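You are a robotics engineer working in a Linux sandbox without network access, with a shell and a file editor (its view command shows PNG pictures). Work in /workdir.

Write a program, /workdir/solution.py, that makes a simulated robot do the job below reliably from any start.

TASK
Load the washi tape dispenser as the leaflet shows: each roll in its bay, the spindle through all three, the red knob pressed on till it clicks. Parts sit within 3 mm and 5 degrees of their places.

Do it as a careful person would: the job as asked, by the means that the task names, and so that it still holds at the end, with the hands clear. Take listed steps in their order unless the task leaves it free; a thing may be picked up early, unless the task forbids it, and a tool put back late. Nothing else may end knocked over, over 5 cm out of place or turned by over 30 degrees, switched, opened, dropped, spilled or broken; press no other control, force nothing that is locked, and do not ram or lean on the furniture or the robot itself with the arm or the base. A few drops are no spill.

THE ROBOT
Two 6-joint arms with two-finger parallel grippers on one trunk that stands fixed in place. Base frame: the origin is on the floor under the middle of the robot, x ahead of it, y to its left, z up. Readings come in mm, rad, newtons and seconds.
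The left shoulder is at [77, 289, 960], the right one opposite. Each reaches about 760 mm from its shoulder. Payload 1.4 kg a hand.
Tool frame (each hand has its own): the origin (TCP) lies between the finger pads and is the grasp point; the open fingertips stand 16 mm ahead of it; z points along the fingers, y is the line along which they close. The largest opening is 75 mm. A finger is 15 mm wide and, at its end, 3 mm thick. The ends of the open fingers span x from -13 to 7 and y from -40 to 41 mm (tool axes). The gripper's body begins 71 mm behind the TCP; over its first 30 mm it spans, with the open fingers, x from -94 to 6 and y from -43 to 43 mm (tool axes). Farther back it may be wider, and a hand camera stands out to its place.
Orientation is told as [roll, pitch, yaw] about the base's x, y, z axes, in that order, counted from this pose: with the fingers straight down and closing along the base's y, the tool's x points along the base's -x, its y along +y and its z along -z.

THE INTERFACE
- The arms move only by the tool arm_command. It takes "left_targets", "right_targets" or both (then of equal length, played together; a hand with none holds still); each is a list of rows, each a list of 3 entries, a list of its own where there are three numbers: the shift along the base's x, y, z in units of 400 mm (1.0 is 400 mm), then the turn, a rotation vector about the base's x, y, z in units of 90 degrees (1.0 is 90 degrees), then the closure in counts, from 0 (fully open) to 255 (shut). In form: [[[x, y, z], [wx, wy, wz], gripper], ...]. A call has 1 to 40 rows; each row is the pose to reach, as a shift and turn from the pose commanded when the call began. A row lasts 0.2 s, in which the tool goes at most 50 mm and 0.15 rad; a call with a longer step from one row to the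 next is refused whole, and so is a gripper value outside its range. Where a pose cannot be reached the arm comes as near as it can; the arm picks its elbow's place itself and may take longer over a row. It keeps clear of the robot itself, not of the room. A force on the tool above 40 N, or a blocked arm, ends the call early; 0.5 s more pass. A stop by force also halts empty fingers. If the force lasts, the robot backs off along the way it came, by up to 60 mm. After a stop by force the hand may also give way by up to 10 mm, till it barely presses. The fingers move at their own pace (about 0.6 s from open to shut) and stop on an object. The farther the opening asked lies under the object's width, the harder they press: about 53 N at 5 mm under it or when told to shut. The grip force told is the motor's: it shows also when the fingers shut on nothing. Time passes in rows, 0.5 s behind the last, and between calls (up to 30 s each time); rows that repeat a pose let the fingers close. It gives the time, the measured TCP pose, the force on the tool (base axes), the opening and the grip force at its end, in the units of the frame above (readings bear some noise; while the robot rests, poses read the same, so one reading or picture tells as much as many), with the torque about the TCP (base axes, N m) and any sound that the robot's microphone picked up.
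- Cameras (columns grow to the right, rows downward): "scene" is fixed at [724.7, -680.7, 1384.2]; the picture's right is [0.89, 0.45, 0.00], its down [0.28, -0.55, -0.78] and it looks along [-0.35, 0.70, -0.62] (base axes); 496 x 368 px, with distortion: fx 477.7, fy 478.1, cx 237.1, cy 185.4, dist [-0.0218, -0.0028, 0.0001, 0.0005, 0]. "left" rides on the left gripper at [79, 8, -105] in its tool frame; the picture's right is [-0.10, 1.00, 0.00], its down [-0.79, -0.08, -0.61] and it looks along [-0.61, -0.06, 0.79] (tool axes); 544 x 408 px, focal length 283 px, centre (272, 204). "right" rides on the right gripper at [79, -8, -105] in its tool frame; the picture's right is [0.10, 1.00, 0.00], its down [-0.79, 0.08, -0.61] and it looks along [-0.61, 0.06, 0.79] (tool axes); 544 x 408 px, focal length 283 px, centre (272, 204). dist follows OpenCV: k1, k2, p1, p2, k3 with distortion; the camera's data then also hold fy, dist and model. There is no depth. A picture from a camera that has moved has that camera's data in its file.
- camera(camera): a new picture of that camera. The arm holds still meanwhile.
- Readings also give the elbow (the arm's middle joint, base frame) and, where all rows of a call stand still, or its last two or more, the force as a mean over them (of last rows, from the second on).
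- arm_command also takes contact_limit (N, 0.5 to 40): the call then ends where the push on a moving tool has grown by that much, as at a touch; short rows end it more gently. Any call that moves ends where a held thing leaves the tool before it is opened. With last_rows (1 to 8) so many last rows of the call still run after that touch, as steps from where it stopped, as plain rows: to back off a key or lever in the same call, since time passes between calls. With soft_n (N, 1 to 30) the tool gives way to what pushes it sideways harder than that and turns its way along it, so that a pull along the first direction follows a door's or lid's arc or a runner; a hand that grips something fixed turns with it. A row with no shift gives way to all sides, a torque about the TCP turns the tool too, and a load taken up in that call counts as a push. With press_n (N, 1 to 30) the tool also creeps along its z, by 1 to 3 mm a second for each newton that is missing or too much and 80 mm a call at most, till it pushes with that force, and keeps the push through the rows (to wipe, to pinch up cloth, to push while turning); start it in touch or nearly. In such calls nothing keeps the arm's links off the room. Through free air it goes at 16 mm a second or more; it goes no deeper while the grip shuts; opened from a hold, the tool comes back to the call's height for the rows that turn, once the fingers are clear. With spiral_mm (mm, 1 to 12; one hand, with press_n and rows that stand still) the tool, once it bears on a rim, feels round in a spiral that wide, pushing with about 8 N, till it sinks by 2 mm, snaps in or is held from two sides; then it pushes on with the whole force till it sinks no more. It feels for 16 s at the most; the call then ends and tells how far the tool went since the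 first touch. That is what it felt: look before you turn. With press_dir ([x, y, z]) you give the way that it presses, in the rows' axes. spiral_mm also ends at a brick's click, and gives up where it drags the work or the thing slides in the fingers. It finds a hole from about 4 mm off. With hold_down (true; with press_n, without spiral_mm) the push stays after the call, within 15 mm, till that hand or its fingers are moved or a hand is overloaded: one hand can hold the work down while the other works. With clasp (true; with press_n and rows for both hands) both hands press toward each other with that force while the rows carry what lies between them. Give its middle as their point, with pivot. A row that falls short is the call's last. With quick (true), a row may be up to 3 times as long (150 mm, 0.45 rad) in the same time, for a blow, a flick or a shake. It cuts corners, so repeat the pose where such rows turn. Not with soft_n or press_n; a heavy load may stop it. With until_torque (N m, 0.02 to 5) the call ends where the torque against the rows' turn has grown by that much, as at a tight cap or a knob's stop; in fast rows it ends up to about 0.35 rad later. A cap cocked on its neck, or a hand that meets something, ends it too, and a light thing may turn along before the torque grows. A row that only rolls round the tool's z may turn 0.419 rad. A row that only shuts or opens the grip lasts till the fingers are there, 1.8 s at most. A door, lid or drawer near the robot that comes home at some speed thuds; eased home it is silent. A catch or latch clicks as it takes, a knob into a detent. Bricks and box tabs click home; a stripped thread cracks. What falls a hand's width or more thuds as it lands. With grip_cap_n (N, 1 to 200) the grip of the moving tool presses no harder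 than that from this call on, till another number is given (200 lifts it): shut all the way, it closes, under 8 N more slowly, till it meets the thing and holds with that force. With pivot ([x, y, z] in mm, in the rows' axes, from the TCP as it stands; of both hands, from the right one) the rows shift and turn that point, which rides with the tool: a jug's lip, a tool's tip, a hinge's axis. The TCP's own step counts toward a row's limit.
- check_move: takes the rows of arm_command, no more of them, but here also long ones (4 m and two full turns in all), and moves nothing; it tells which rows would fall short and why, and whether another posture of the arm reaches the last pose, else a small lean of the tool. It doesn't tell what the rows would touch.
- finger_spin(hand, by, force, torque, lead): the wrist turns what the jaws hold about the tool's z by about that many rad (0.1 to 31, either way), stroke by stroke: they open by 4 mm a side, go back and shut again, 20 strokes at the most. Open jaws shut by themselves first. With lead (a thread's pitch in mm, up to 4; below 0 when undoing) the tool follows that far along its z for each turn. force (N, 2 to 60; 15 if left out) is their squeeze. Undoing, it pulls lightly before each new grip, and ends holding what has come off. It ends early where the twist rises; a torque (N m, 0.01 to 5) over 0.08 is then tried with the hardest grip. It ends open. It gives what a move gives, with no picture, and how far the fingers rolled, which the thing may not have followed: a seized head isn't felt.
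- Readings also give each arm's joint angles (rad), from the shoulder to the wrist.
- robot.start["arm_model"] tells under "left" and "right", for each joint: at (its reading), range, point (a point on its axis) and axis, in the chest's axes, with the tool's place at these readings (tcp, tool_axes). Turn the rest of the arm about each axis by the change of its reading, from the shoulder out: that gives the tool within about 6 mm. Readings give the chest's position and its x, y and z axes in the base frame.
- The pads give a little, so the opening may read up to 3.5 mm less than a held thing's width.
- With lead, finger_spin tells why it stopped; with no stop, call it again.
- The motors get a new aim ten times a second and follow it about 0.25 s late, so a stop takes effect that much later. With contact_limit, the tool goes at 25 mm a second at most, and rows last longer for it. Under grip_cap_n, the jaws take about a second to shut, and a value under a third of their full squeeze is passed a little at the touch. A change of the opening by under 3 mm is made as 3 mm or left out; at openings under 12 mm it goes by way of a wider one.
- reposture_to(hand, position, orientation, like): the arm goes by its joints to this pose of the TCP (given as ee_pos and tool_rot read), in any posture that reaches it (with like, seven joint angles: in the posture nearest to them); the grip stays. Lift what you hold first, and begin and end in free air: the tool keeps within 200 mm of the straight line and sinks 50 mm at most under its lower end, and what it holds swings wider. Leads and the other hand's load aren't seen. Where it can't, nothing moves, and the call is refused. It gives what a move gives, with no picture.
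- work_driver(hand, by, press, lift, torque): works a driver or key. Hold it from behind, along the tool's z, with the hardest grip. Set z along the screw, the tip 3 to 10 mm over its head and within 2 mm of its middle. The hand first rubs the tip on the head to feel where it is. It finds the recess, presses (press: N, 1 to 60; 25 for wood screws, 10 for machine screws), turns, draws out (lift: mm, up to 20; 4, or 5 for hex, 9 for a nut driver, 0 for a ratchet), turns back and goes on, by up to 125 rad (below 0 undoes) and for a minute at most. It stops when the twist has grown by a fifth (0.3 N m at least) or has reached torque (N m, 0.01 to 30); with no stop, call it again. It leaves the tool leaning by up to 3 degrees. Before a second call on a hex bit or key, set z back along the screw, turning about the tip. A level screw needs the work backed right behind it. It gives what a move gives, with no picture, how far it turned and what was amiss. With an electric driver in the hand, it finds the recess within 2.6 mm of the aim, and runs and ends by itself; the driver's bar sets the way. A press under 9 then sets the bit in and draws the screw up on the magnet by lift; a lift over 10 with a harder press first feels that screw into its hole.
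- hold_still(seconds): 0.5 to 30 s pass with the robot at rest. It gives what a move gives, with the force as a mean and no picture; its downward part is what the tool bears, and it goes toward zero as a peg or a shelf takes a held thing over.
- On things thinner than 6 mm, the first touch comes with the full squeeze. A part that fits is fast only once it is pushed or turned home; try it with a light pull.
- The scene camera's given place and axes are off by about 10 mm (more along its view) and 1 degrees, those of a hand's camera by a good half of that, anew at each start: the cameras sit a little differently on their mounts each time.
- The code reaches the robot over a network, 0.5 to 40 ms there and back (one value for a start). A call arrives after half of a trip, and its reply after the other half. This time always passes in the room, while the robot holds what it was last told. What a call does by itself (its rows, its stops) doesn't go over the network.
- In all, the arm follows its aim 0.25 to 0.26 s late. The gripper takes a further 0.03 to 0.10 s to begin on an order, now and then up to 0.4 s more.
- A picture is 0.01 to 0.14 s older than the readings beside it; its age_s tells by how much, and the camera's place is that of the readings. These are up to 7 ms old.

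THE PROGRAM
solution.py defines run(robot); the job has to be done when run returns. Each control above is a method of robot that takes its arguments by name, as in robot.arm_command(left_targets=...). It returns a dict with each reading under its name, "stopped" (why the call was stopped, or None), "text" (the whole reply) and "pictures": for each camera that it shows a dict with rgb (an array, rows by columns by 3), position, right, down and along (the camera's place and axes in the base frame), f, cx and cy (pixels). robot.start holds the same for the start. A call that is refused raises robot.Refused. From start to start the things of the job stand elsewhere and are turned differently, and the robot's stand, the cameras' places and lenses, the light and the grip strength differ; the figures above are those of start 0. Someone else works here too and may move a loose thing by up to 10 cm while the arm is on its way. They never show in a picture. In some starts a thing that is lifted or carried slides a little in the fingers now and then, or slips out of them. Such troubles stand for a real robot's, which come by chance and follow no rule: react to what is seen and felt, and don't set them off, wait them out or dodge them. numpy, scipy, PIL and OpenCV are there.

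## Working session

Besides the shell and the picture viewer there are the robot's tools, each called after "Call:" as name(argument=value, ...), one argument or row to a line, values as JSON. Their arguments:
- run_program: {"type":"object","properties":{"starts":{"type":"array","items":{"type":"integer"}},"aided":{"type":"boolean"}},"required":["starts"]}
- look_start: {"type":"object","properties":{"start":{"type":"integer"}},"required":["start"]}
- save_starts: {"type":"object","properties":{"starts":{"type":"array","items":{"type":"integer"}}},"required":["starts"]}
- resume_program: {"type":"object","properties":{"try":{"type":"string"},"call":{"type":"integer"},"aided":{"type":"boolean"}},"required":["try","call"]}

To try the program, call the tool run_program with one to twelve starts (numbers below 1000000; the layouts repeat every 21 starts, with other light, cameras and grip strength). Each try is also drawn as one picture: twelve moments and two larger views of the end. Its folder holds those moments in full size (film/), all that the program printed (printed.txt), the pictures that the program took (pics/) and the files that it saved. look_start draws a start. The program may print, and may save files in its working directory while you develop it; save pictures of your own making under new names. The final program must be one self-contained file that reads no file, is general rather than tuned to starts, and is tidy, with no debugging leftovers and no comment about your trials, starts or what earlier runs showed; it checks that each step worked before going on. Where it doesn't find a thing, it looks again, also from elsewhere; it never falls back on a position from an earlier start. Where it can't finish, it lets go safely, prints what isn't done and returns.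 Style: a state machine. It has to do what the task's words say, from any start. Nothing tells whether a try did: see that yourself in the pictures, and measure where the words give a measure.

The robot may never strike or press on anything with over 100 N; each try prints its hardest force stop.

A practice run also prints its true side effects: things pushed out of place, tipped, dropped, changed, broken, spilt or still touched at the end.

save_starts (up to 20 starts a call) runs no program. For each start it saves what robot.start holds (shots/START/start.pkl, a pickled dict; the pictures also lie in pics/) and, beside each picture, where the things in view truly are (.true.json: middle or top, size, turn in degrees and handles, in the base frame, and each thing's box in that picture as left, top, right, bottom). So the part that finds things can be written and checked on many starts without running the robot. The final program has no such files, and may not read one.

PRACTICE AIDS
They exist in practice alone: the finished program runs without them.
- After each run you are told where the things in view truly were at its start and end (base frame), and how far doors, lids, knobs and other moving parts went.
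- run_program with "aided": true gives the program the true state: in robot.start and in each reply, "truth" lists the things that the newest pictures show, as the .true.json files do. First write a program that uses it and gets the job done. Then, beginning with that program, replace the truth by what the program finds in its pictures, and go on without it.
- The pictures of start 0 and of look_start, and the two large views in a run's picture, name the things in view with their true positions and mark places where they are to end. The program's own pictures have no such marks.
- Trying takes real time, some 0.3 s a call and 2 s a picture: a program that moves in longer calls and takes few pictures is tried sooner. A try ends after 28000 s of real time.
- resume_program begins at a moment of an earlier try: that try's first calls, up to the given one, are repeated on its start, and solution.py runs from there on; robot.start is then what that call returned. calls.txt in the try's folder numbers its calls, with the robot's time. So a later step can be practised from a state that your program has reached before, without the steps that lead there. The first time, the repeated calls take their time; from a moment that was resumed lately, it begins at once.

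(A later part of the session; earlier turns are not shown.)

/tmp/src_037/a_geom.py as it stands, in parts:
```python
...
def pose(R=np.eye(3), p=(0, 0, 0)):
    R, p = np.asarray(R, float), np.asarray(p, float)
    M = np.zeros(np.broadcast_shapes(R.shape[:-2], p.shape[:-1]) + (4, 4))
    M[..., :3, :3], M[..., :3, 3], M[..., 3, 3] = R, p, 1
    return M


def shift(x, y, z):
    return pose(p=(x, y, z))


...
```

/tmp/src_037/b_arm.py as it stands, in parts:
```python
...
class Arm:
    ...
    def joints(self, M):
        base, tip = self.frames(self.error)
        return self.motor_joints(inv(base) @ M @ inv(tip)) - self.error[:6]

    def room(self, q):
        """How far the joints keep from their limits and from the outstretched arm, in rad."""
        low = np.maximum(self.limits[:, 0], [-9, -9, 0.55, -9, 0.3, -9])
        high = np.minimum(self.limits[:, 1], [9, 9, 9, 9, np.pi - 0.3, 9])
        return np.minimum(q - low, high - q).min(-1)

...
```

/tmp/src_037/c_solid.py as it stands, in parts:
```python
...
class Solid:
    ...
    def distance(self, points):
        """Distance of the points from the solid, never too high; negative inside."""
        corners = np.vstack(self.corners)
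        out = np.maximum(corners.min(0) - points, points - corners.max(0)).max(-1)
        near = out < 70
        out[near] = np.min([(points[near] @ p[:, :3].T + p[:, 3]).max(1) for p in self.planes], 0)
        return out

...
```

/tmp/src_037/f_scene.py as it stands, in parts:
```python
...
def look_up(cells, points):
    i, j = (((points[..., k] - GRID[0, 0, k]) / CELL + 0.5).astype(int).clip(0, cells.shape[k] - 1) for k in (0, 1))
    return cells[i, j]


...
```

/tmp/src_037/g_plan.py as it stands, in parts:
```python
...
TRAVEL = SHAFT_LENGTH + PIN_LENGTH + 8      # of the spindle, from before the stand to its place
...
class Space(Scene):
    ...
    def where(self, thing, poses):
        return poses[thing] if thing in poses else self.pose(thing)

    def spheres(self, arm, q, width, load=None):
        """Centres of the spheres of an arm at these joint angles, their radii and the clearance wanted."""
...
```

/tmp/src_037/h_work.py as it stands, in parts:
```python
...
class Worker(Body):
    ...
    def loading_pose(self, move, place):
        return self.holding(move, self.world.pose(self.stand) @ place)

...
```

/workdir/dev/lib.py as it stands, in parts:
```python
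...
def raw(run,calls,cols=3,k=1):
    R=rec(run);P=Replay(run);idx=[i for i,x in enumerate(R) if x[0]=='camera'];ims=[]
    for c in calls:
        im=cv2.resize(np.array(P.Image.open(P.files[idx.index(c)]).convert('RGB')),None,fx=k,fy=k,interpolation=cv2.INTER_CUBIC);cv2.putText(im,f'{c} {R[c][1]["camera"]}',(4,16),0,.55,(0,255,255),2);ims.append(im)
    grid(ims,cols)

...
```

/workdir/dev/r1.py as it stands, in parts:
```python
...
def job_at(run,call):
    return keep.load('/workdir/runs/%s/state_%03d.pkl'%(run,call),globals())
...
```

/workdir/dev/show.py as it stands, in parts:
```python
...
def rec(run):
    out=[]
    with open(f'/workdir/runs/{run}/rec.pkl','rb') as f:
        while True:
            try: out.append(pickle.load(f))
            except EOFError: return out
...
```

View /workdir/v/a.png

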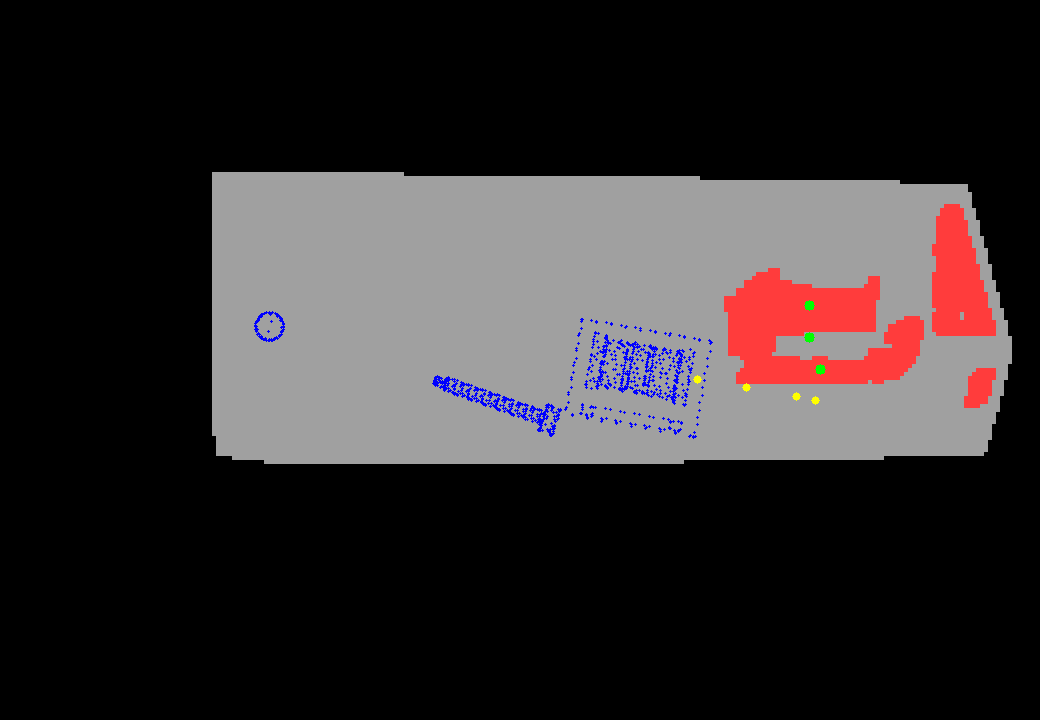

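```bash
cd /workdir/dev; export OMP_NUM_THREADS=1 OPENBLAS_NUM_THREADS=1; cat > t2.py <<'E'
from lib import *
R=rec('039_start136');last=None
for i,(n,k,r) in enumerate(R):
    if not isinstance(r,dict): continue
    t=r.get('truth') or []
    if isinstance(t,dict): t=t.get('things',[])
    for x in t:
        if 'roller' in x['name']:
            key=(x['name'],tuple(np.round(x['centre'])),round(x['yaw']))
            if x['name'].startswith('red') and key!=last: print(i,n,x);last=key
for i in range(160,202):
    n,k,r=R[i]
    if n!='camera': print(i,n,'t',r.get('t'),np.array(r['right_ee_pos']),np.array(r['right_tool_rot']),r['right_gripper_width'],np.array(r['right_wrist_force']),r.get('stopped'))
E
python t2.py; cat ../src/h_work.py
```

```text
0 start {'name': 'red-wheeled roller', 'centre': [490.0, -301.0, 767.0], 'size': [44.0, 44.0, 147.0], 'yaw': 60.0, 'tilt': 90, 'foot_top_z': [745.0, 789.0]}
185 arm_command {'name': 'red-wheeled roller', 'centre': [490.0, -301.0, 767.0], 'size': [44.0, 44.0, 147.0], 'yaw': 168.0, 'tilt': 90, 'foot_top_z': [745.0, 789.0]}
161 arm_command t 254.1 [433.  -34.2 774. ] [-0.2 -0.8  1.4] 42.9 [-0.1 -0.1 -0.4] None
162 arm_command t 255.4 [436.4 -32.5 776.1] [-0.3 -0.8  1.4] 42.9 [ 0.1  0.6 -0.2] None
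163 arm_command t 256.9 [434.8 -34.7 774.1] [-0.2 -0.8  1.4] 42.9 [0.2 0.3 0.2] None
164 arm_command t 258.1 [434.7 -34.4 774.2] [-0.2 -0.8  1.4] 26.4 [-0.2  0.  -0.3] None
165 arm_command t 260.2 [433.5 -35.1 815.6] [-0.2 -0.8  1.4] 26.4 [2.  0.8 0.3] None
167 arm_command t 265.2 [ 451.3 -305.   832.9] [-0.9 -0.6  1.9] 26.4 [ 0.2 -0.2  0.2] None
168 arm_command t 270.8 [ 451.2 -304.9  832.8] [-0.9 -0.6  1.9] 26.4 [ 1.  -0.9 -0.2] None
171 arm_command t 273.8 [ 450.1 -305.6  787.1] [-0.9 -0.6  1.9] 26.4 [-0.4  0.1 -0.1] None
172 arm_command t 275.3 [ 451.8 -306.9  790.4] [-0.9 -0.6  1.9] 26.4 [ 0.3  0.1 -1.3] None
175 arm_command t 277.0 [ 452.  -302.5  790.7] [-0.9 -0.6  1.9] 26.4 [-1.4  1.   0. ] None
176 arm_command t 278.3 [ 453.1 -301.4  791.2] [-0.9 -0.6  1.9] 26.4 [ 0.6  0.6 -0.8] None
179 arm_command t 281.4 [ 454.9 -287.6  789.1] [-0.9 -0.6  1.9] 26.4 [ 0.6 -1.5 -1.7] None
182 arm_command t 285.3 [ 459.5 -270.2  792. ] [-0.9 -0.6  1.9] 26.4 [-0.1 -0.7 -0.3] None
185 arm_command t 289.3 [ 464.7 -239.9  791.5] [-0.9 -0.6  1.9] 26.4 [-0.3 -0.5 -1.4] None
188 arm_command t 293.6 [ 469.9 -205.5  792.2] [-0.9 -0.6  1.9] 26.4 [0.6 0.1 0.3] None
191 arm_command t 297.3 [ 473.  -185.6  792.5] [-0.9 -0.6  1.9] 26.4 [ 0.4 -0.6 -0.4] None
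194 arm_command t 299.9 [ 473.7 -186.8  792.5] [-0.9 -0.6  1.9] 26.4 [-1.7 -0.1  0.1] None
195 arm_command t 301.0 [ 473.5 -186.1  792.6] [-0.9 -0.6  1.9] 39.6 [-0.3 -0.4 -0.3] None
196 arm_command t 303.1 [ 447.6 -181.7  828.6] [-0.9 -0.6  1.9] 39.6 [-0.9  0.1  1.2] None
199 arm_command t 309.1 [ 290.1 -301.1 1001.6] [-0.  -0.3  0.8] 74.9 [-0.8  0.2 -0.7] None
200 arm_command t 316.3 [ 290.2 -301.  1001.7] [-0.  -0.3  0.8] 74.9 [-0.5  0.5  0.1] None


# ---------------------------------------------------------------- skills

STAND_WEIGHT, STAND_MIDDLE = 5.8, (0, 0, 15)
LIFT = 45.0
SPAN = SHAFT_LENGTH + (HEAD_LENGTH + KNOB_LENGTH) / 2       # from the head's middle to the seated knob's
FLEX = 0.68                                 # mm for each newton that the hands press together with
# A roll comes down clear of its neighbours: its heights over the seat, and its offsets along the axis there.
DESCENT = (68, 55, 32)
ENTRY = {"teal": (5, 5, 2), "pink": (2, 2, 0), "yellow": (-2.3, -2.3, -2)}


class Changed(Exception):
    """Things aren't as the plan took them to be."""


class Worker(Body):
    """Looks, takes things and puts them down."""

    def __init__(self, robot):
        super().__init__(robot)
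        self.world = Planner(self.arms)
        self.stand, self.other = self.world.stand, self.world.other
        self.views = []                     # the newest pictures
        self.alarms = Counter()             # how often each thing was missed

    def picture(self, arm):
        return View(self.robot.camera(camera=arm.hand)["pictures"][arm.hand], arm, self.arms)

    def look(self, arms, things):
        """Refine the poses of the things from new pictures; tells the best score of each that was in sight."""
        for arm in self.arms:
            self.world.age(arm, arm.q)
        self.views, scores = [self.picture(arm) for arm in arms], {}
        #D before=snap(self)
        for view in self.views:
            for thing in things:
                score = self.world.track(view, thing)
                #D note_track(self,view,thing,score)
                if score is not None:
                    scores[thing] = max(score, scores.get(thing, 0))
        #D note_look(self,before,things)
        return scores

    def confirm(self, arms, *things, hidden=False):
        """See that the things are in their places. With `hidden`, or in a hand, they may be out of sight."""
        scores = self.look(arms, things)
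        for thing in things:
            if scores.get(thing, hidden or isinstance(thing.parent, Arm)) < Scene.SEEN:
                raise Changed(f"the {thing.name} isn't where it was expected")

    def watch(self, arm, *things):
        """See these things and look over all others, since they may have been moved meanwhile."""
        world = self.world
        before = {t: world.pose(t) for t in world.known() if t.parent is None}
        scores = self.look([arm, self.other(arm)], world.known())
        for thing in things:
            if scores.get(thing, 0) < Scene.SEEN:
                self.alarms[thing] += 1
                raise Changed(f"the {thing.name} isn't where it was expected")
        for other, M in before.items():
            score = scores.get(other, 1) if self.alarms[other] < 3 else 1
            missing = not world.find_again(other, self.views, score) and score < 0.15
            distance, angle = gap(world.pose(other), M)
            if missing or distance > 22 or angle > 0.4:
                self.alarms[other] += 1
                raise Changed(f"the {other.name} isn't where it was")

    def go(self, arm, goal, width=None):
        """Travel to these joint angles, while the fingers open to this width. An idle arm makes way."""
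        world, other, span = self.world, self.other(arm), max(arm.width, width or 0)
        if np.abs(goal - arm.q).max() < 0.02:
            if width is not None and arm.closure != closure_for(width):
                self.set_fingers(arm, width)
            return
        route, parked = world.route(arm, goal, span, other.q), world.parked(other)
        if route.ease < GOOD + 0.3 and not world.held(other) and np.abs(parked - other.q).max() > 0.1:
            first, then = world.route(other, parked, other.width, arm.q), world.route(arm, goal, span, parked)
            if first.safe and first.cost + then.cost < route.cost + 500 and then.ease > route.ease:
                #D say('go',other.hand,len(first.path),round(first.ease,1),'makes way',round(route.ease,1))
                self.follow({other: first.path}, FAST)
                route = then
        #D say('go',arm.hand,len(route.path),round(route.ease,1))
        if not route.safe:
            raise Changed("there is no free way")
        arm.closure = arm.closure if width is None else closure_for(width)
        self.follow({arm: route.path}, FAST if route.ease > FAIR else 0.6 * FAST)

    def park(self, arm):
        self.go(arm, self.world.parked(arm), 75)

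    def miss(self, arm, M):
        distance, angle = gap(arm.tool(), M)
        return np.hypot(distance, 50 * angle)

    def glide(self, arm, M, speed=SLOW, within=0.0, free=True):
        """Go straight to a pose. With `within`, make up for what the joints fall short by."""
        for attempt in range(4):
            path = arm.joints(line(arm.tool(), M, 5))
            if free and arm.room(path[-1]) < min(-0.3, arm.room(arm.q)):
                raise Changed("a pose is out of reach")
            self.follow({arm: path}, GENTLE if attempt else speed, free=free)
            #D say('  glide',arm.hand,attempt,'miss %.1f'%self.miss(arm,M),M[:3,3]-arm.tool()[:3,3])
            if not 0 < within < self.miss(arm, M):
                return
            if self.miss(arm, M) > (8 if attempt > 1 else 12):
                raise Changed("something is in the way")

    def reach_for(self, move, watchful=True):
        """Bring the open fingers round a thing, by sight."""
        arm, thing, world = move.arm, move.thing, self.world
        marks = [self.stand] if thing.parent is self.stand else []

        def tool(height):
            return above(world.pose(thing) @ move.spin @ move.grip, height)
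        self.go(arm, arm.joints(tool(HOVER)), move.width + OPENING)
        if watchful:
            self.watch(arm, thing)
        else:
            self.confirm([arm], *marks, thing)
        for height, within in ((24, 2), (0, 1.5)):
            try:
                self.glide(arm, tool(height), within=within)
            except (Changed, Stopped):
                world.failed.append(tool(0))
                raise
            self.confirm([arm], *marks, thing, hidden=True)
        if self.miss(arm, tool(0)) > 1.5:
            self.glide(arm, tool(0), GENTLE, 1)

    def clasp(self, move):
        """Shut the fingers on a thing, which they centre between them."""
        arm, thing, world = move.arm, move.thing, self.world
        place = inv(arm.tool()) @ world.pose(thing) @ move.spin
        self.set_fingers(arm, 0)
        #D say('clasp',thing.name,arm.width,untwist(place@move.grip)*[1,1,1,57,57,57])
        off = untwist(place @ move.grip) * [1, 0, 1, 0, 1, 0]
        world.put(thing, arm.tool() @ twist(off) @ inv(move.grip), (1, 0.4, 1), (DEG, 2 * DEG, DEG), arm)
        thing.handled = True
        arm.push_point = apply(thing.origin, [STAND_MIDDLE if thing is self.stand else (0, 0, 0)])[0]
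        self.check_hold(arm)

    def holds(self, arm):
        thing = self.world.held(arm)
        return -6 < arm.width - grip_width(thing.name, inv(thing.origin)) < 3

    def check_hold(self, arm):
        if not self.holds(arm):
            raise Changed(f"the {self.world.held(arm).name} isn't held well")

    def lift(self, arm, height=LIFT):
        if self.world.held(arm) is self.stand:
            self.bear({arm: STAND_WEIGHT * UP})
        self.glide(arm, shift(0, 0, height) @ arm.tool())
        self.check_hold(arm)

    def pick_up(self, move):
        """Lift what has been clasped. If it is caught on something, put it back and let go."""
        arm, thing, rest = move.arm, move.thing, move.arm.tool()
        self.lift(arm)
        if arm.tool()[2, 3] - rest[2, 3] < LIFT - 18:
            self.glide(arm, rest, free=False)
            self.let_go(arm, move.width)
            self.world.lose(thing)
            raise Changed(f"the {thing.name} doesn't come up")
        self.confirm([arm], thing)

    def holding(self, move, M):
        """The tool's pose that brings what it holds to M."""
        place = move.thing.origin
        return M @ inv(place if move.thing is self.stand else spun(place, inv(move.grip)[:3, 1]))

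    def loading_pose(self, move, place):
        return self.holding(move, self.world.pose(self.stand) @ place)

    def let_go(self, arm, width):
        if arm.push.any():
            self.bear({arm: np.zeros(3)})
        self.set_fingers(arm, width + OPENING - 3)

    def withdraw(self, arm, height=LIFT):
        self.glide(arm, above(arm.tool(), height))

    def leave_in_stand(self, arm):
        """Let go of a part that has reached its seat, or is threaded, and take the hand away."""
        world, part = self.world, self.world.held(arm)
        place = seats(part.name)[0]
        if part.name not in ROLLS:
            place = place @ shift(-max(world.shortfall(part), -2), 0, 0)
        self.let_go(arm, WIDTHS[part.name])
        world.put(part, world.pose(self.stand) @ place, (1.5, 0.7, 0.7), (0, 0.7 * DEG, 0.7 * DEG), self.stand)
        self.withdraw(arm)

    def lay_down(self, move):
        """Set the held thing down on the table, or as near to that as the fingers allow."""
        arm, thing, world = move.arm, move.thing, self.world
        height, hand = move.end[2, 3] - world.table, hand_spheres(arm.width)

        def tool(over):
            M = self.holding(move, pose(move.end[:3, :3], [*move.end[:2, 3], height]))
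            lowest = (apply(M, hand[:, :3])[:, 2] - hand[:, 3]).min()
            return shift(0, 0, world.table + over + max(0, 1 - lowest)) @ M
        self.park(self.other(arm))
        self.go(arm, arm.joints(tool(40)))
        self.check_hold(arm)
        self.watch(arm, thing)
        self.glide(arm, tool(10), within=2)
        self.confirm([arm], thing)
        self.glide(arm, tool(-1), GENTLE, free=False)
        self.let_go(arm, move.width)
        world.lay(thing, pose(move.end[:3, :3], [*world.pose(thing)[:2, 3], world.table + height]), 3, 3 * DEG)
        self.withdraw(arm)
        self.confirm([arm], thing)

    def bring(self, move, place, within, arms):
        """Bring the held part to a place in the stand's frame, by sight. `within` gives what may be
        left along the stand's axes in mm, and of the angle."""
        arm, thing, world = move.arm, move.thing, self.world
        for attempt in range(5):
            self.glide(arm, self.loading_pose(move, place), within=min(within[:3]))
            self.check_hold(arm)
            self.confirm(arms, self.stand, thing)
            now = world.in_stand(thing)
            off = np.abs([*(now - place)[:3, 3], np.linalg.norm(np.cross(now[:3, 0], place[:3, 0]))]) / within
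            #D say('bring',thing.name,place[:3,3],'off',(now-place)[:3,3],'%.1f'%(off[3]*within[3]*57),'in hand',untwist(spun(thing.origin,inv(move.grip)[:3,1])@move.grip)*[1,1,1,57,57,57])
            if off.max() < 1 + 0.2 * attempt:
                return
        if off.max() > 2.5:
            raise Changed(f"the {thing.name} can't be lined up")

    def arrive(self, move, start, entry, middle, toward, weights):
        """Carry the part to `start`, in the stand's frame. The other hand's camera takes a place from which
        it sees the part at `entry`, and where it is clear of the way to the seat and up from there."""
        world, arm, other = self.world, move.arm, self.other(move.arm)
        self.go(arm, arm.joints(self.loading_pose(move, start)))
        self.check_hold(arm)
        stand = world.pose(self.stand)
        start, entering, seated = (self.loading_pose(move, place) for place in (start, entry, move.end))
        way = [above(seated, LIFT), *line(entering, seated, 30), *line(entering, start, 30), entering]
        beside, things = arm.joints(np.array(way)), [(move.thing, stand @ entry), (self.stand, stand)]
        self.go(other, world.viewpoint(other, stand @ shift(*middle), toward, weights, beside, things), 75)
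        self.watch(arm, self.stand, move.thing)
        if not world.can_load(move):
            raise Changed(f"the {move.thing.name} can't be loaded as it is held")

    def working_in(self, move, place, radius, nod):
        """Joint angles that take the held part to a place in the stand's frame, circling."""
        goal = self.world.pose(self.stand) @ place
        now = spun(self.world.pose(move.thing), goal[:3, 1])
        return [move.arm.joints(self.holding(move, M)) for M in circling(now, goal, radius, nod)]

    def squeeze(self, paths, force, rows=8):
        """Take both hands along their paths, while they come to push toward each other with this force."""
        axis = self.world.pose(self.stand)[:3, 0]
        self.follow(paths, GENTLE, {self.left: force * axis, self.right: -force * axis}, rows, free=False)

    def clicked(self):
        return "snap" in self.heard or "click" in self.heard
```

```bash
cd /workdir; cat src/i_job.py
```

```text
# ---------------------------------------------------------------- the job

# Poses to look from, for the left hand: azimuth, tilt and place of the tool.
OVERVIEW = [(-8, 0, (300, 130, 1010)), (-8, 24, (350, 140, 1030)), (-8, 46, (340, 150, 1050))]
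ELSEWHERE = [(-60, 5, (400, 220, 930)), (20, -15, (330, 110, 930)), (-25, 10, (450, 100, 940))]
PATIENCE = 14                               # troubles before the job is given up


class Job(Worker):
    """The state machine: each state is a method that returns the next one, or None at the end."""

    def __init__(self, robot):
        super().__init__(robot)
        self.parts = [t for t in self.world.things.values() if t is not self.stand]     # in the leaflet's order
        self.spindle, self.knob = self.parts[-2:]
        self.move = self.source = None      # the move under way, and the place that its thing was taken from
        self.backing = None                 # the right hand's grip on the head, while the knob is pressed on
        self.shifts, self.searches = Counter(), Counter()
        self.choices = self.troubles = 0
        self.setbacks = 0                   # troubles of the move under way

    def run(self):
        state = self.survey
        while state:
            #D note_state(self,state)
            try:
                state = state()
            except (Changed, Stopped, ValueError, self.robot.Refused) as trouble:
                #D say('TROUBLE',trouble)
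                print(f"{state.__name__}: {trouble}")
                self.troubles, self.setbacks = self.troubles + 1, self.setbacks + 1
                self.world.shyness = min(self.world.shyness + 10 * isinstance(trouble, Barred), 20)
                if state == self.release:
                    break
                state = self.recover if self.troubles < PATIENCE + 2 else self.release
        for part in self.parts:
            if not self.done(part):
                print(f"Not done: the {part.name}{' roll' * (part.name in ROLLS)} isn't in its place.")

    def done(self, part):
        return self.world.loaded(part) and (part is not self.knob or self.clicked())

    def before_pin(self, by):
        return self.move.end @ shift(-PIN_LENGTH - by, 0, 0)

    def scout(self, lookouts):
        """Pictures from these poses, by the hands that are free."""
        world, views = self.world, []
        for azimuth, tilt, (x, y, z) in lookouts:
            for arm in (a for a in self.arms if not world.held(a)):
                goal = arm.joints(pose(hand_turn(arm.side * azimuth * DEG, tilt * DEG), (x, arm.side * y, z)))
                if world.ease_at(arm, goal[None], 75, {}, None, [self.other(arm).q])[0] > GOOD:
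                    with suppress(Changed):
                        self.go(arm, goal, 75)
                        views.append(self.picture(arm))
        return views

    def view_stand(self):
        """Pictures of the stand from near by, by the hands that are free."""
        world, views = self.world, []
        for arm in (a for a in self.arms if not world.held(a)):
            target = world.pose(self.stand) @ shift(-25 * arm.side, *AXIS + [0, 30])
            self.go(arm, world.viewpoint(arm, target, (-0.3 * arm.side, -0.4, 1), (3, 1, 1)), 75)
            views.append(self.picture(arm))
            self.park(arm)
        return views

    def locate(self, views):
        """Check where the things are, and search for those that aren't there."""
        world = self.world
        for thing in world.things.values():
            if thing in world.known() and not isinstance(thing.parent, Arm) and not self.is_there(thing, views):
                world.lose(thing)
            if thing.origin is None:
                world.find(thing, views)
        world.note_rest()

    def is_there(self, thing, views):
        """Whether a thing is seen at its place, or else near it on the table."""
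        world, before = self.world, self.world.save()
        score = world.judge(thing, views, unseen=1)
        if score < (0.33 if thing.parent is None else 0.2):
            world.restore(before)
        if thing.parent is self.stand:
            return score > 0.2
        return world.find_again(thing, views, score) or score > (0.22 if self.alarms[thing] < 2 else 0.33)

    # states

    def survey(self):
        """Look over the table, and learn how the cameras sit and what colour they give it."""
        world, views = self.world, []
        for azimuth, tilt, (x, y, z) in OVERVIEW:
            self.follow({a: [a.joints(pose(hand_turn(a.side * azimuth * DEG, tilt * DEG), (x, a.side * y, z)))]
                         for a in self.arms}, FAST)
            views += [self.picture(arm) for arm in self.arms]
        for arm in self.arms:
            locate_camera(arm, [v for v in views if v.arm is arm])
        world.set_white(views)
        if not world.find(self.stand, views) and not world.find(self.stand, views + self.scout(ELSEWHERE[:2])):
            print("The stand isn't to be seen.")
            return None
        world.find_leaflet(views)
        world.map_table(views)
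        for part in self.parts:
            world.find(part, views)
        world.map_table(views)
        world.note_rest()
        return self.choose

    def search(self):
        """Look again; from elsewhere if something is still missing, and closely at what lies on the stand."""
        world = self.world
        missing = [t for t in self.parts if t not in world.known() and not t.handled]
        views = [self.picture(arm) for arm in self.arms] + self.scout(OVERVIEW[:2])
        self.locate(views)
        if len(world.known()) < len(world.things):
            for arm in filter(world.held, self.arms):
                self.go(arm, world.aside(arm))
                views += [self.picture(arm)] + self.scout(OVERVIEW[:2])
            views += self.scout(ELSEWHERE)
            self.locate(views)
        inside = [t for t in world.known() if t.parent is self.stand and not world.threaded(t)]
        close = self.view_stand() if inside else []
        for part in inside:
            if world.judge(part, close, unseen=1) < 0.62 or not world.loaded(part):
                world.find(part, views + close, world.middle(part))
        world.claim(t for t in missing if t in world.known())
        self.searches.update(t for t in world.things.values() if t not in world.known())
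        return self.choose

    def choose(self):
        """Decide on the next move toward the first part that isn't in its place."""
        world = self.world
        #D report(self)
        part = next((p for p in self.parts if not self.done(p)), None)
        for thing in (t for t in world.things.values() if t not in world.known()):
            if self.searches[thing] < (2 if thing in (part, self.stand) else 1):
                return self.search
        self.choices += 1
        if self.stand.origin is None or part and part.origin is None or self.choices > 3 * PATIENCE:
            return self.give_up
        if any(map(world.held, self.arms)):
            return self.go_on
        if part is None:
            return self.inspect
        self.move, self.setbacks = world.next_move(part, self.shifts), 0
        return self.fetch if self.move else self.give_up

    def fetch(self):
        """Take the thing of the chosen move, and see that it is held."""
        move, world = self.move, self.world
        arm, thing = move.arm, move.thing
        threaded = thing.parent is self.stand and world.threaded(thing)
        self.park(self.other(arm))
        self.reach_for(move)
        self.source = world.middle(thing)
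        world.note_rest()
        self.clasp(move)
        if not threaded:
            self.pick_up(move)
        return self.delivery()

    def delivery(self):
        if not self.move.loads:
            return self.set_down
        return {self.spindle: self.thread_spindle, self.knob: self.offer_knob}.get(self.move.thing, self.seat_roll)

    def go_on(self):
        """After a setback, deliver what the hand holds if that can still be done, and else lay it down."""
        move, world = self.move, self.world
        if not move.loads or self.setbacks > 2 or not world.can_load(move) or world.unsettled():
            self.move = world.laying(move, self.source)
        return self.delivery()

    def set_down(self):
        """Put the held thing at its new place on the table."""
        self.lay_down(self.move)
        self.shifts[self.move.thing] += 1
        return self.choose

    def seat_roll(self):
        """Lower the held roll into its bay, seen by both cameras."""
        move, world = self.move, self.world
        arm, roll = move.arm, move.thing
        high, over, near = (shift(x, 0, z) @ move.end for x, z in zip(ENTRY[roll.name], DESCENT))
        middle = ROLLS[roll.name][1], AXIS[0], 55
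        self.arrive(move, high, move.end, middle, (0.2 * move.end[0, 0], -0.5, 1), (8, 0.3, 0.3))
        self.bring(move, over, (1.2, 3, 3, 2 * DEG), self.arms)
        self.bring(move, near, (2, 2, 3, 2 * DEG), self.arms)
        for back, drop in ((0.8, 7), (1.8, 9), (0, 11)):        # a leaning hand jams only on the ridge ahead of it
            low, last = (shift(0, 0, z) @ move.end @ shift(-back, 0, 0) for z in (17, 1))
            self.bring(move, low, (1, 1.5, 2.5, 1.2 * DEG), self.arms)
            self.glide(arm, self.loading_pose(move, last), GENTLE, free=False)
            self.confirm(self.arms, self.stand, roll)
            #D say('before release',world.in_stand(roll)[:3,3]-move.end[:3,3])
            if world.misfit(roll)[0] < drop:
                break
        else:
            raise Changed(f"the {roll.name} roll doesn't go down into its bay")
        self.leave_in_stand(arm)
        self.confirm(self.arms, self.stand, roll)
        #D say('seated',roll.name,roll.origin[:3,3]-move.end[:3,3],roll.origin[:3,0]*57)
        return self.choose

    def thread_spindle(self):
        """Slide the held spindle through the uprights and the rolls, stage by stage."""
        move, world, arm, spindle = self.move, self.world, self.right, self.spindle
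        length = SHAFT_LENGTH + PIN_LENGTH

        def short(by):
            return move.end @ shift(-by, 0, 0)
        if world.shortfall(spindle) > length:
            self.arrive(move, shift(0, 0, LIFT) @ short(TRAVEL), short(TRAVEL), (70, *AXIS), (-0.2, -1, 0.6), (3, 1, 3))
            self.bring(move, short(TRAVEL), (2, 2, 2, 1.5 * DEG), self.arms)
            self.bring(move, short(length + 3), (1.5, 1, 1, 1 * DEG), self.arms)
        for by, tight in ((102, False), (85, True), (55, False), (20, False), (0, True)):
            for push in (1.0, 2.0, 2.8) if tight else (0, 1.0, 2.0):
                if world.shortfall(spindle) > by + 2.5:
                    path = self.working_in(move, short(by), 0, (push > 0) * (0.4 + 0.3 * push) * DEG)
                    self.follow({arm: path}, GENTLE, {arm: -push * world.pose(self.stand)[:3, 0]}, 8, free=False)
                    self.confirm(self.arms, self.stand, spindle)
                    #D say('insert',by,push,world.in_stand(spindle)[:3,3]-short(by)[:3,3],world.in_stand(spindle)[:3,0]*57,world.pose(self.stand)[:2,3],heading(world.pose(self.stand))*57.3)
            if world.shortfall(spindle) > by + THREADED["spindle"] - 1:
                raise Changed("the spindle doesn't go in")
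        self.leave_in_stand(arm)
        self.confirm(self.arms, self.stand, spindle)
        #D say('seated spindle',spindle.origin[:3,3]-move.end[:3,3],spindle.origin[:3,0]*57)
        return self.choose

    def offer_knob(self):
        """Line the knob up with the pin, and take hold of the spindle's head to back it."""
        move, world = self.move, self.world
        apart = not world.threaded(self.knob)
        if apart:
            start = shift(0, 0, LIFT) @ self.before_pin(15)
            self.arrive(move, start, self.before_pin(0), (-65, *AXIS), (0, -1, 1), (5, 0.5, 0.5))
            self.bring(move, self.before_pin(9), (2, 1.5, 1.5, 1.2 * DEG), self.arms)
        self.backing = world.regrip(self.spindle, [self.left.joints(self.loading_pose(move, move.end))])
        self.reach_for(self.backing, watchful=False)
        self.clasp(self.backing)
        return self.engage_knob if apart else self.press_knob

    def engage_knob(self):
        """Work the knob onto the pin lightly. Where it meets the pin's end instead, line it up anew."""
        world, left, right = self.world, self.left, self.right
        for force, radius in ((2.5, 0.7), (2, 1.2), (1.5, 2.2), (2.5, 3)):
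            self.confirm([right], self.stand, self.spindle)
            self.bring(self.move, self.before_pin(3), (2, 0.6, 0.6, 1.2 * DEG), [left])
            self.squeeze({left: self.working_in(self.move, self.move.end, radius, 0),
                          right: self.working_in(self.backing, self.backing.end, 0, 0.3 * radius * DEG)}, force, 20)
            left_to_go = gap(world.pose(self.knob), world.pose(self.spindle))[0] + FLEX * force - SPAN
            #D say('engage',force,'left to go %.1f'%left_to_go,world.in_stand(self.knob)[:3,3],world.in_stand(self.spindle)[:3,3])
            if left_to_go < 4.5:
                return self.press_knob
            self.bear({arm: np.zeros(3) for arm in self.arms})
        raise Changed("the knob doesn't go onto the pin")

    def press_knob(self):
        """Press the knob and the spindle's head together till it clicks."""
        world, left, right = self.world, self.left, self.right
        goals = {move.arm: [move.arm.joints(self.loading_pose(move, move.end))] for move in (self.move, self.backing)}
        for peak in (20, 24, 28, 32):
            if not self.clicked():
                with suppress(Stopped):     # the robot eases off by itself where a push seems to be blocked
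                    self.squeeze(goals, 10)
                    #D say('press',peak,world.in_stand(self.knob)[:3,3],world.in_stand(self.spindle)[:3,3],left.force,right.force)
                    self.surge(peak / 10)
        self.squeeze(goals, 0.5, 10)
        if not self.clicked():
            raise Changed("the knob doesn't click")
        self.leave_in_stand(left)
        self.follow({right: goals[right]}, GENTLE, {right: -1.2 * world.pose(self.stand)[:3, 0]}, 4, free=False)
        self.leave_in_stand(right)
        return self.choose

    def inspect(self):
        """See that every part sits in its place, and take the hands away."""
        world = self.world
        for arm in self.arms:
            self.park(arm)
        views = self.view_stand()
        for thing in world.things.values():
            world.judge(thing, views)
            #D if thing is not self.stand: say('final',thing.name,world.in_stand(thing)[:3,3]-seats(thing.name)[0][:3,3],'%.1f'%(world.misfit(thing)[1]*57))
        return None if all(map(self.done, self.parts)) else self.choose

    def recover(self):
        """Get the hands out of harm's way with what they still hold."""
        world = self.world
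        for arm in (a for a in self.arms if world.held(a) and not self.holds(a)):
            world.lose(world.held(arm))
        pushing = {arm: np.zeros(3) for arm in self.arms if arm.push.any() and world.held(arm) is not self.stand}
        if pushing:
            self.bear(pushing)
        for arm in self.arms:
            thing = world.held(arm)
            axial = thing in (self.spindle, self.knob) and self.stand in world.known()
            short = world.shortfall(thing) if axial else np.inf
            clear = TRAVEL if thing is self.spindle else PIN_LENGTH + 10
            if thing is None and arm.closure == 255 and arm.width > 3:
                self.let_go(arm, arm.width)
            elif self.clicked() if thing is self.knob else short < THREADED["spindle"]:
                self.leave_in_stand(arm)
            elif short < clear:
                self.glide(arm, pose(p=(short - clear) * world.pose(thing)[:3, 0]) @ arm.tool(), 2 * GENTLE, free=False)
            height = world.table + 115 - arm.tool()[2, 3]
            if height > 10 or world.held(arm) is self.stand:
                with suppress(Barred, Changed):
                    (self.lift if world.held(arm) else self.withdraw)(arm, max(height, 0))
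        if self.troubles >= PATIENCE:
            return self.give_up
        return self.search if world.leaflet else self.survey

    def give_up(self):
        """Lay down what a hand holds, and take the hands away."""
        world = self.world
        if any(map(world.held, self.arms)):
            self.lay_down(world.laying(self.move, self.source))
        for arm in self.arms:
            self.park(arm)

    def release(self):
        """Where nothing else works, lower what a hand holds till it meets something, and let go."""
        world = self.world
        for arm in filter(world.held, self.arms):
            load = world.held(arm)
            path = arm.joints(pose(p=np.outer(np.arange(0, -300, -3), UP)) @ arm.tool())
            touch = np.argmax(world.ease_at(arm, path, arm.width, {load: None}, load) < 0)
            with suppress(Stopped):
                self.follow({arm: path[:touch + 1]}, SLOW, free=False)
            self.let_go(arm, arm.width)
            world.lose(load)
            self.withdraw(arm, 80)


def run(robot):
    Job(robot).run()
```

```bash
cd /workdir/dev; export OMP_NUM_THREADS=1 OPENBLAS_NUM_THREADS=1; cat > t1.py <<'E'
from r1 import *
job=job_at('039_start136',166);w=job.world
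S=w.pose(w.stand);m=job.move;arm=m.arm
print(m.end.round(2),m.ease)
for b in (0,30,45,61,75,90,TRAVEL):
    for T in (S@m.end@shift(-b,0,0)@m.grip, job.loading_pose(m,m.end@shift(-b,0,0))):
        q=arm.joints(T)
        for width in (34,26.4):
            c,r,want=w.spheres(arm,q[None],width);c=c[0]
            d=w.distance(c,{m.thing:None,w.stand:None})-r
            f=d/want+0.4*(want<3);i=f.argmin()
            # true roller: axis along y at x=490,z=767
            tr=np.hypot(c[:,0]-490,c[:,2]-(w.table+27))-r
            j=np.argmin(np.where((c[:,1]<-225)&(c[:,1]>-375),tr,99))
            print(b,width,'f %.2f'%f[i],c[i].round(),'open',look_up(w.open,c[i][None])[0].round(),'| to roller axis %.0f'%tr[j],c[j].round(),'room %.2f'%(arm.room(q)/.12))
E
python t1.py; grep -n "FINGER" -A6 ../src/c_solid.py | head -40; cat p4.py
```

```text
[[-1.  -0.  -0.  58.5]
 [ 0.  -0.8 -0.6  9. ]
 [ 0.  -0.6  0.8 43. ]
 [ 0.   0.   0.   1. ]] 1.228309063564215
0 34 f 1.86 [ 436. -318.  804.] open 40.0 | to roller axis 46 [ 436. -318.  804.] room 4.87
0 26.4 f 1.86 [ 436. -318.  804.] open 40.0 | to roller axis 46 [ 436. -318.  804.] room 4.87
0 34 f 1.86 [ 437. -319.  799.] open 40.0 | to roller axis 42 [ 437. -319.  799.] room 4.81
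0 26.4 f 1.86 [ 437. -319.  799.] open 40.0 | to roller axis 42 [ 437. -319.  799.] room 4.81
30 34 f 1.40 [ 495. -213.  783.] open 8.0 | to roller axis 35 [ 479. -230.  799.] room 4.61
30 26.4 f 1.40 [ 494. -213.  782.] open 8.0 | to roller axis 34 [ 476. -229.  796.] room 4.61
30 34 f 1.40 [ 495. -214.  782.] open 8.0 | to roller axis 31 [ 488. -225.  796.] room 4.57
30 26.4 f 1.42 [ 487. -218.  784.] open 4.0 | to roller axis 33 [ 476. -230.  795.] room 4.57
45 34 f 0.81 [ 493. -228.  783.] open -4.0 | to roller axis 18 [ 493. -228.  783.] room 4.53
45 26.4 f 0.30 [ 490. -228.  780.] open -6.0 | to roller axis 15 [ 490. -228.  780.] room 4.53
45 34 f 0.51 [ 492. -228.  782.] open -4.0 | to roller axis 17 [ 492. -228.  782.] room 4.50
45 26.4 f 0.27 [ 489. -228.  780.] open -6.0 | to roller axis 15 [ 489. -228.  780.] room 4.50
61 34 f 0.81 [ 490. -244.  783.] open -16.0 | to roller axis 18 [ 490. -244.  783.] room 4.48
61 26.4 f 0.30 [ 487. -243.  780.] open -16.0 | to roller axis 16 [ 487. -243.  780.] room 4.48
61 34 f 0.50 [ 489. -244.  782.] open -16.0 | to roller axis 17 [ 489. -244.  782.] room 4.47
61 26.4 f 0.27 [ 486. -244.  780.] open -16.0 | to roller axis 15 [ 486. -244.  780.] room 4.47
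75 34 f 0.80 [ 487. -258.  783.] open -16.0 | to roller axis 18 [ 487. -258.  783.] room 4.47
75 26.4 f 0.30 [ 485. -257.  780.] open -12.0 | to roller axis 16 [ 485. -257.  780.] room 4.47
75 34 f 0.50 [ 487. -258.  782.] open -16.0 | to roller axis 17 [ 487. -258.  782.] room 4.47
75 26.4 f 0.27 [ 484. -257.  780.] open -12.0 | to roller axis 16 [ 484. -257.  780.] room 4.47
90 34 f 0.80 [ 485. -272.  783.] open -12.0 | to roller axis 19 [ 485. -272.  783.] room 4.49
90 26.4 f 0.30 [ 482. -272.  780.] open -8.0 | to roller axis 17 [ 482. -272.  780.] room 4.49
90 34 f 0.50 [ 484. -273.  782.] open -12.0 | to roller axis 18 [ 484. -273.  782.] room 4.32
90 26.4 f 0.26 [ 481. -272.  780.] open -8.0 | to roller axis 17 [ 481. -272.  780.] room 4.32
122.0 34 f 0.79 [ 479. -304.  783.] open -8.0 | to roller axis 21 [ 479. -304.  783.] room 3.75
122.0 26.4 f 0.30 [ 476. -303.  780.] open -4.0 | to roller axis 20 [ 476. -303.  780.] room 3.75
122.0 34 f 0.49 [ 479. -304.  782.] open -8.0 | to roller axis 21 [ 479. -304.  782.] room 3.69
122.0 26.4 f 0.26 [ 476. -304.  780.] open -4.0 | to roller axis 20 [ 476. -304.  780.] room 3.69
132:FINGER = [((7, 16), (-6, 15), 2.5), ((7, -12), (-28, -11), 7), ((7, -28), (-40, -27), 13.5),
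133-          ((7, -53), (-52, -43), 25), ((7, -62), (-52, -62), 25)]
134-
135-
136-@cache
137-def hand_solid(width, with_camera=True):
138-    s, half = Solid(), width / 2
--
140:        for piece in (FINGER[:2], FINGER[1:3], FINGER[2:]):
141-            s.add([(x, k * (half + y), z) for *ends, thick in piece for x, z in ends for y in (0, thick)], 0)
142-    s.block((-95, 7), (-half - 35, half + 35), (-72, -61), 0).block((-94, 7), (-43, 43), (-101, -71), 0)
143-    if with_camera:
144-        s.block((67, 101), (-16, 16), (-129, -95), 0)
145-        s.add([(x, y, z + dz) for x, z in ((-12, -140), (70, -120)) for y in (-9, 9) for dz in (-8, 8)], 0)
146-    return s.block((-76, -12), (-32, 32), (-200, -101), 0)
--
153:FINGER_OUTLINES = [
154-    (1, [(-41.3, 23.9, -61.9), (7, 24.2, -61.7), (6.1, 25.1, -53.2), (6.4, 19.9, -41.6), (7.1, 13.4, -28.3),
155-         (7.2, 6.5, -12.1), (8.3, 1.1, 13.2), (4.8, 0.1, 16.9), (-6.3, -0.3, 14.8), (-28.4, 0.2, -11.4),
156-         (-52.3, 1, -42.9)]),
157-    (-1, [(4.1, 34.6, -73.2), (3.4, 34.9, -63), (6.9, 31.8, -63.3), (6.9, 13.7, -63.3)]),
158-    (-1, [(-40.8, -1, -34.7), (-27.3, -0.8, -11.7), (-4.8, -0.1, 15.3), (7.2, 0, 13.8), (6.5, -3, 15.5),
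159-          (6.4, -7.6, -10.7), (7, -13, -24.9), (6.1, -24, -49.2), (4.6, -25.1, -67), (-52.8, -34.8, -60.8)]),
--
166:    for moves, corners in FINGER_OUTLINES:
167-        corners = (np.array(corners) + [0, moves * width / 2, 0]) * [1, -side, 1]
168-        for a, b in zip(corners[:-1], corners[1:]):
169-            n = int(np.linalg.norm(b - a) / 2.5) + 1
170-            points += [a + (b - a) * (t + 0.5) / n for t in range(n)]
171-            tangents += [-side * unit(b - a)] * n
172-    return np.array(points), np.array(tangents)
# simulated planning on all layouts
from lib import *
W=worlds();STATE['out']=open(os.devnull,'w')
def f(M): return '(%d,%d,%d)'%(M[0,3],M[1,3],heading(M)/DEG)
ks=eval(sys.argv[1])
for k in ks:
    E=W[k];T=E.things;t0=time.time();s=f'{k}: {f(E.pose(E.stand))}';sh=Counter()
    for t in T.values(): t.handled=False
    for step in range(16):
        part=next((p for p in list(T.values())[1:] if not E.loaded(p)),None)
        if part is None: break
        m=E.next_move(part,sh)
        if m is None: s+=' STUCK '+part.name;break
        if m.loads:
            s+=f' {m.thing.name[:3]}:{m.arm.hand[0]}{m.ease:.1f}'+'*'*int(m.arm.side*m.end[0,0]<0);E.put(m.thing,E.pose(E.stand)@m.end,(1,1,1),(0,0,0),E.stand)
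            if m.thing.name=='knob':
                l,r=E.arms;S=E.pose(E.stand);ql=l.joints(S@m.end@m.grip);b=E.regrip(T['spindle'],[ql]);qr=r.joints(S@b.end@b.grip);s+=' back %.1f'%b.ease
                for a,q,G,sg in((l,ql,m.grip,1),(r,qr,b.grip,-1)):
                    a.q=q;a.reading=a.motor_pose(q);a.push_point=inv(G)[:3,3];s+=" room %.2f"%a.room(q+a.strain(q,25*sg*S[:3,0],a.push_point))
        else:
            s+=f' [{m.thing.name} {m.arm.hand[0]}{m.ease:.1f} {f(m.end)}]';E.lay(m.thing,m.end,1,.1);sh[m.thing]+=1
    print(s,'%.0fs'%(time.time()-t0),flush=True)
```

```bash
cd /workdir/dev; export OMP_NUM_THREADS=1 OPENBLAS_NUM_THREADS=1; python - <<'E'
from lib import *
raw('039_start136',[180,181,183,184,186,187],3,1)
E
```

```text
(no output)
```

View /workdir/v/a.png

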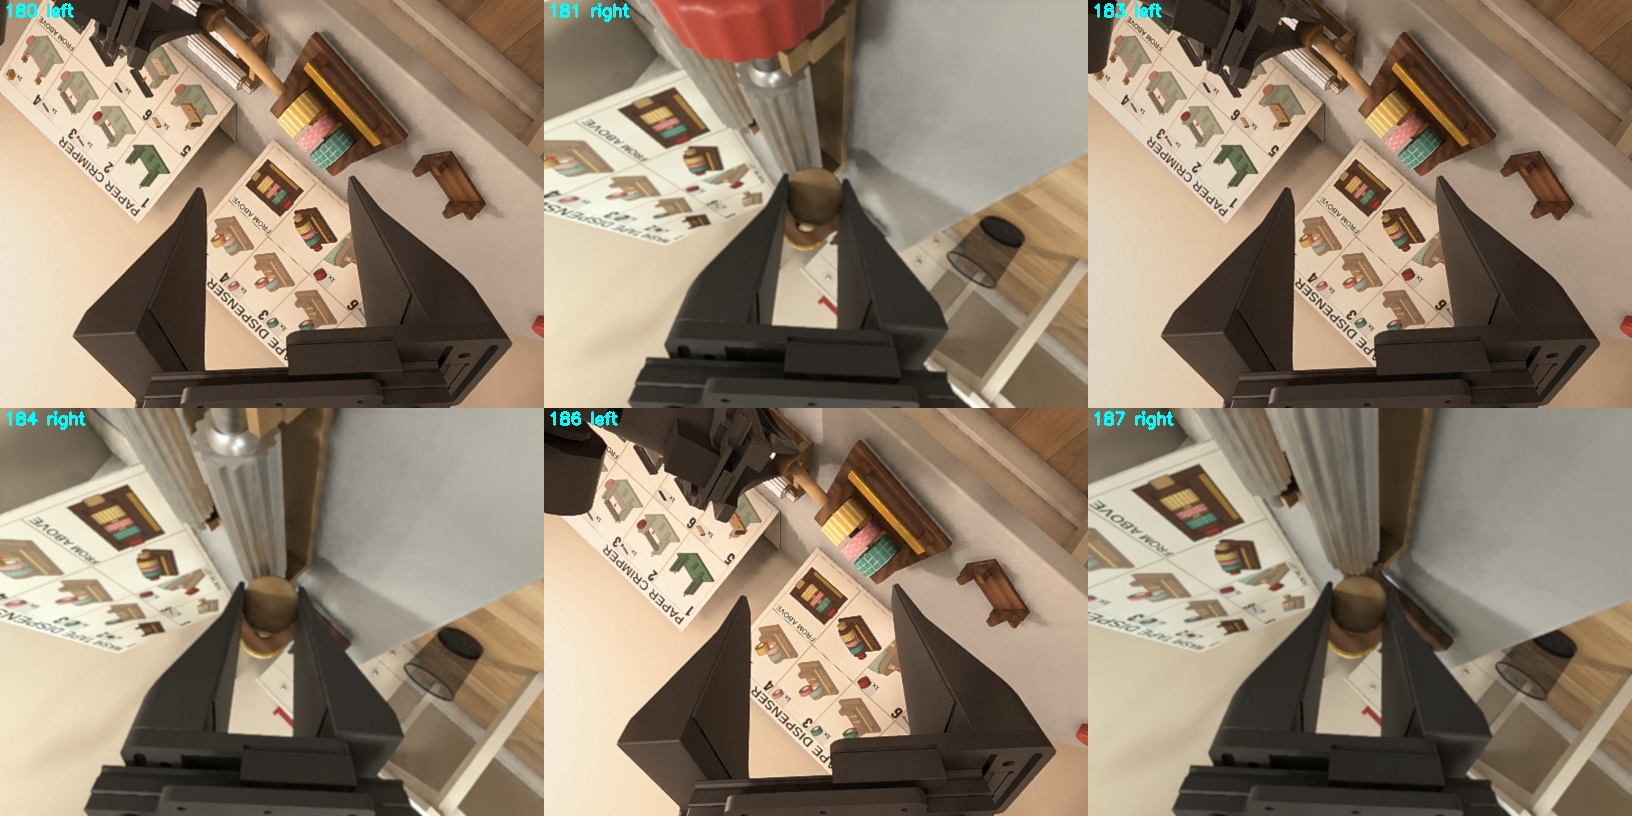

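```bash
cd /workdir/dev; export OMP_NUM_THREADS=1 OPENBLAS_NUM_THREADS=1; sed -e 's/^ks=eval/CLUTTER_HEIGHT=float(sys.argv[2])\nks=eval/' p4.py > p5.py; (python p5.py 'range(0,21)' 44 > /tmp/p44.txt 2>&1 &) ; python p5.py 'range(0,21)' 56 > /tmp/p56.txt 2>&1; sleep 15; paste -d'\n' /tmp/p44.txt /tmp/p56.txt | sed -e 's/ room [-0-9.]*//g' -e 's/ [0-9]*s$//' | uniq
```

```text
0: (543,-86,-52) tea:l0.9 pin:l0.8 yel:l1.5 spi:r1.7 [knob l1.7 (440,-100,0)] kno:l2.1 back 1.9
1: (507,-32,-38) [stand r1.7 (500,-60,-40)] tea:l2.2 pin:l1.5 yel:l1.5 spi:r1.8 [knob r1.7 (420,0,0)] kno:l2.2 back 1.9
2: (509,125,-50) tea:l2.1 pin:l1.5 yel:l1.5 spi:r1.8 [knob r1.0 (500,20,0)] kno:l2.1 back 1.9
3: (590,21,-61) [stand l1.7 (520,40,-40)] tea:l2.1 pin:l1.5 yel:l1.5 spi:r1.5 kno:l2.1 back 1.8
4: (558,-26,-58) [stand r1.7 (520,-20,-40)] tea:l2.2 pin:l1.5 yel:l1.5 spi:r1.6 kno:l2.1 back 1.8
5: (562,-11,139) [stand r1.7 (520,-20,-149)] [stand l1.7 (520,-20,-50)] tea:l1.0 pin:l1.5 yel:l1.5 spi:r1.7 kno:l2.1 back 1.9
6: (573,-170,-19) [stand r1.7 (540,-160,-59)] tea:l0.7 pin:l0.9 yel:l1.4 spi:r1.9 kno:l2.2 back 2.0
7: (596,91,145) [teal l1.7 (400,200,0)] [stand r1.7 (560,120,165)] [stand l1.7 (540,180,-50)] tea:l2.1 pin:l0.7 yel:l1.5 spi:r1.4 kno:l2.1 back 1.7
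8: (508,47,-55) [stand l1.7 (460,60,-59)] tea:r0.9 pin:r1.1 yel:l1.5 spi:r2.1 kno:l2.2 back 2.1
9: (544,-22,-91) tea:r2.1 pin:l1.5 yel:r1.5 spi:r0.8 kno:l1.7 back 1.9
10: (579,-94,-2) [stand r1.4 (600,-20,-80)] tea:l2.2 pin:l0.8 yel:l0.8 spi:r1.8 kno:l2.2 back 2.0
11: (580,-43,-33) [yellow l1.7 (400,0,0)] [stand r1.7 (520,-20,-40)] tea:l2.2 pin:l1.1 yel:l1.5 spi:r1.6 kno:l2.2 back 1.8
12: (551,-63,-41) [stand r1.7 (540,-60,-50)] tea:l1.0 pin:l1.5 yel:l1.4 spi:r1.8 [knob r1.7 (460,-100,0)] kno:l2.0 back 1.9
13: (547,71,40) [stand l1.7 (480,80,-40)] tea:l0.7 pin:l1.5 yel:l1.5 spi:r1.7 kno:l2.2 back 1.9
14: (540,64,-170) [yellow r1.7 (460,140,0)] [stand l1.7 (540,60,-70)] tea:l1.3 pin:l1.5 yel:l1.5 spi:r1.4 kno:l2.1 back 2.0
15: (540,62,134) [stand l1.2 (480,100,0)] [stand r1.7 (480,100,-50)] tea:l0.7 pin:l1.5 yel:l1.5 spi:r1.9 kno:l2.2 back 1.9
16: (507,16,-53) [stand l1.7 (500,0,-40)] tea:l2.1 pin:l1.5 yel:l1.5 spi:r1.8 [knob r1.7 (480,-80,0)] kno:l2.1 back 1.9
17: (564,-44,-87) [stand r1.7 (560,-40,-90)] tea:r0.7 pin:l1.5 yel:r2.1 spi:r2.2 kno:l2.0 back 2.0
18: (552,-11,-44) [stand r1.7 (540,-20,-50)] tea:l0.8 pin:l1.5 yel:l1.5 spi:r1.6 kno:l2.2 back 1.9
19: (572,45,-49) [stand l1.7 (540,20,-50)] tea:l1.0 pin:l1.5 yel:l1.5 spi:r1.7 kno:l1.8 back 1.8
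20: (552,0,-42) [stand r1.7 (540,0,-50)] tea:l0.8 pin:l1.5 yel:l1.5 spi:r1.7 [knob r1.7 (480,-100,0)] kno:l2.0 back 1.9
```

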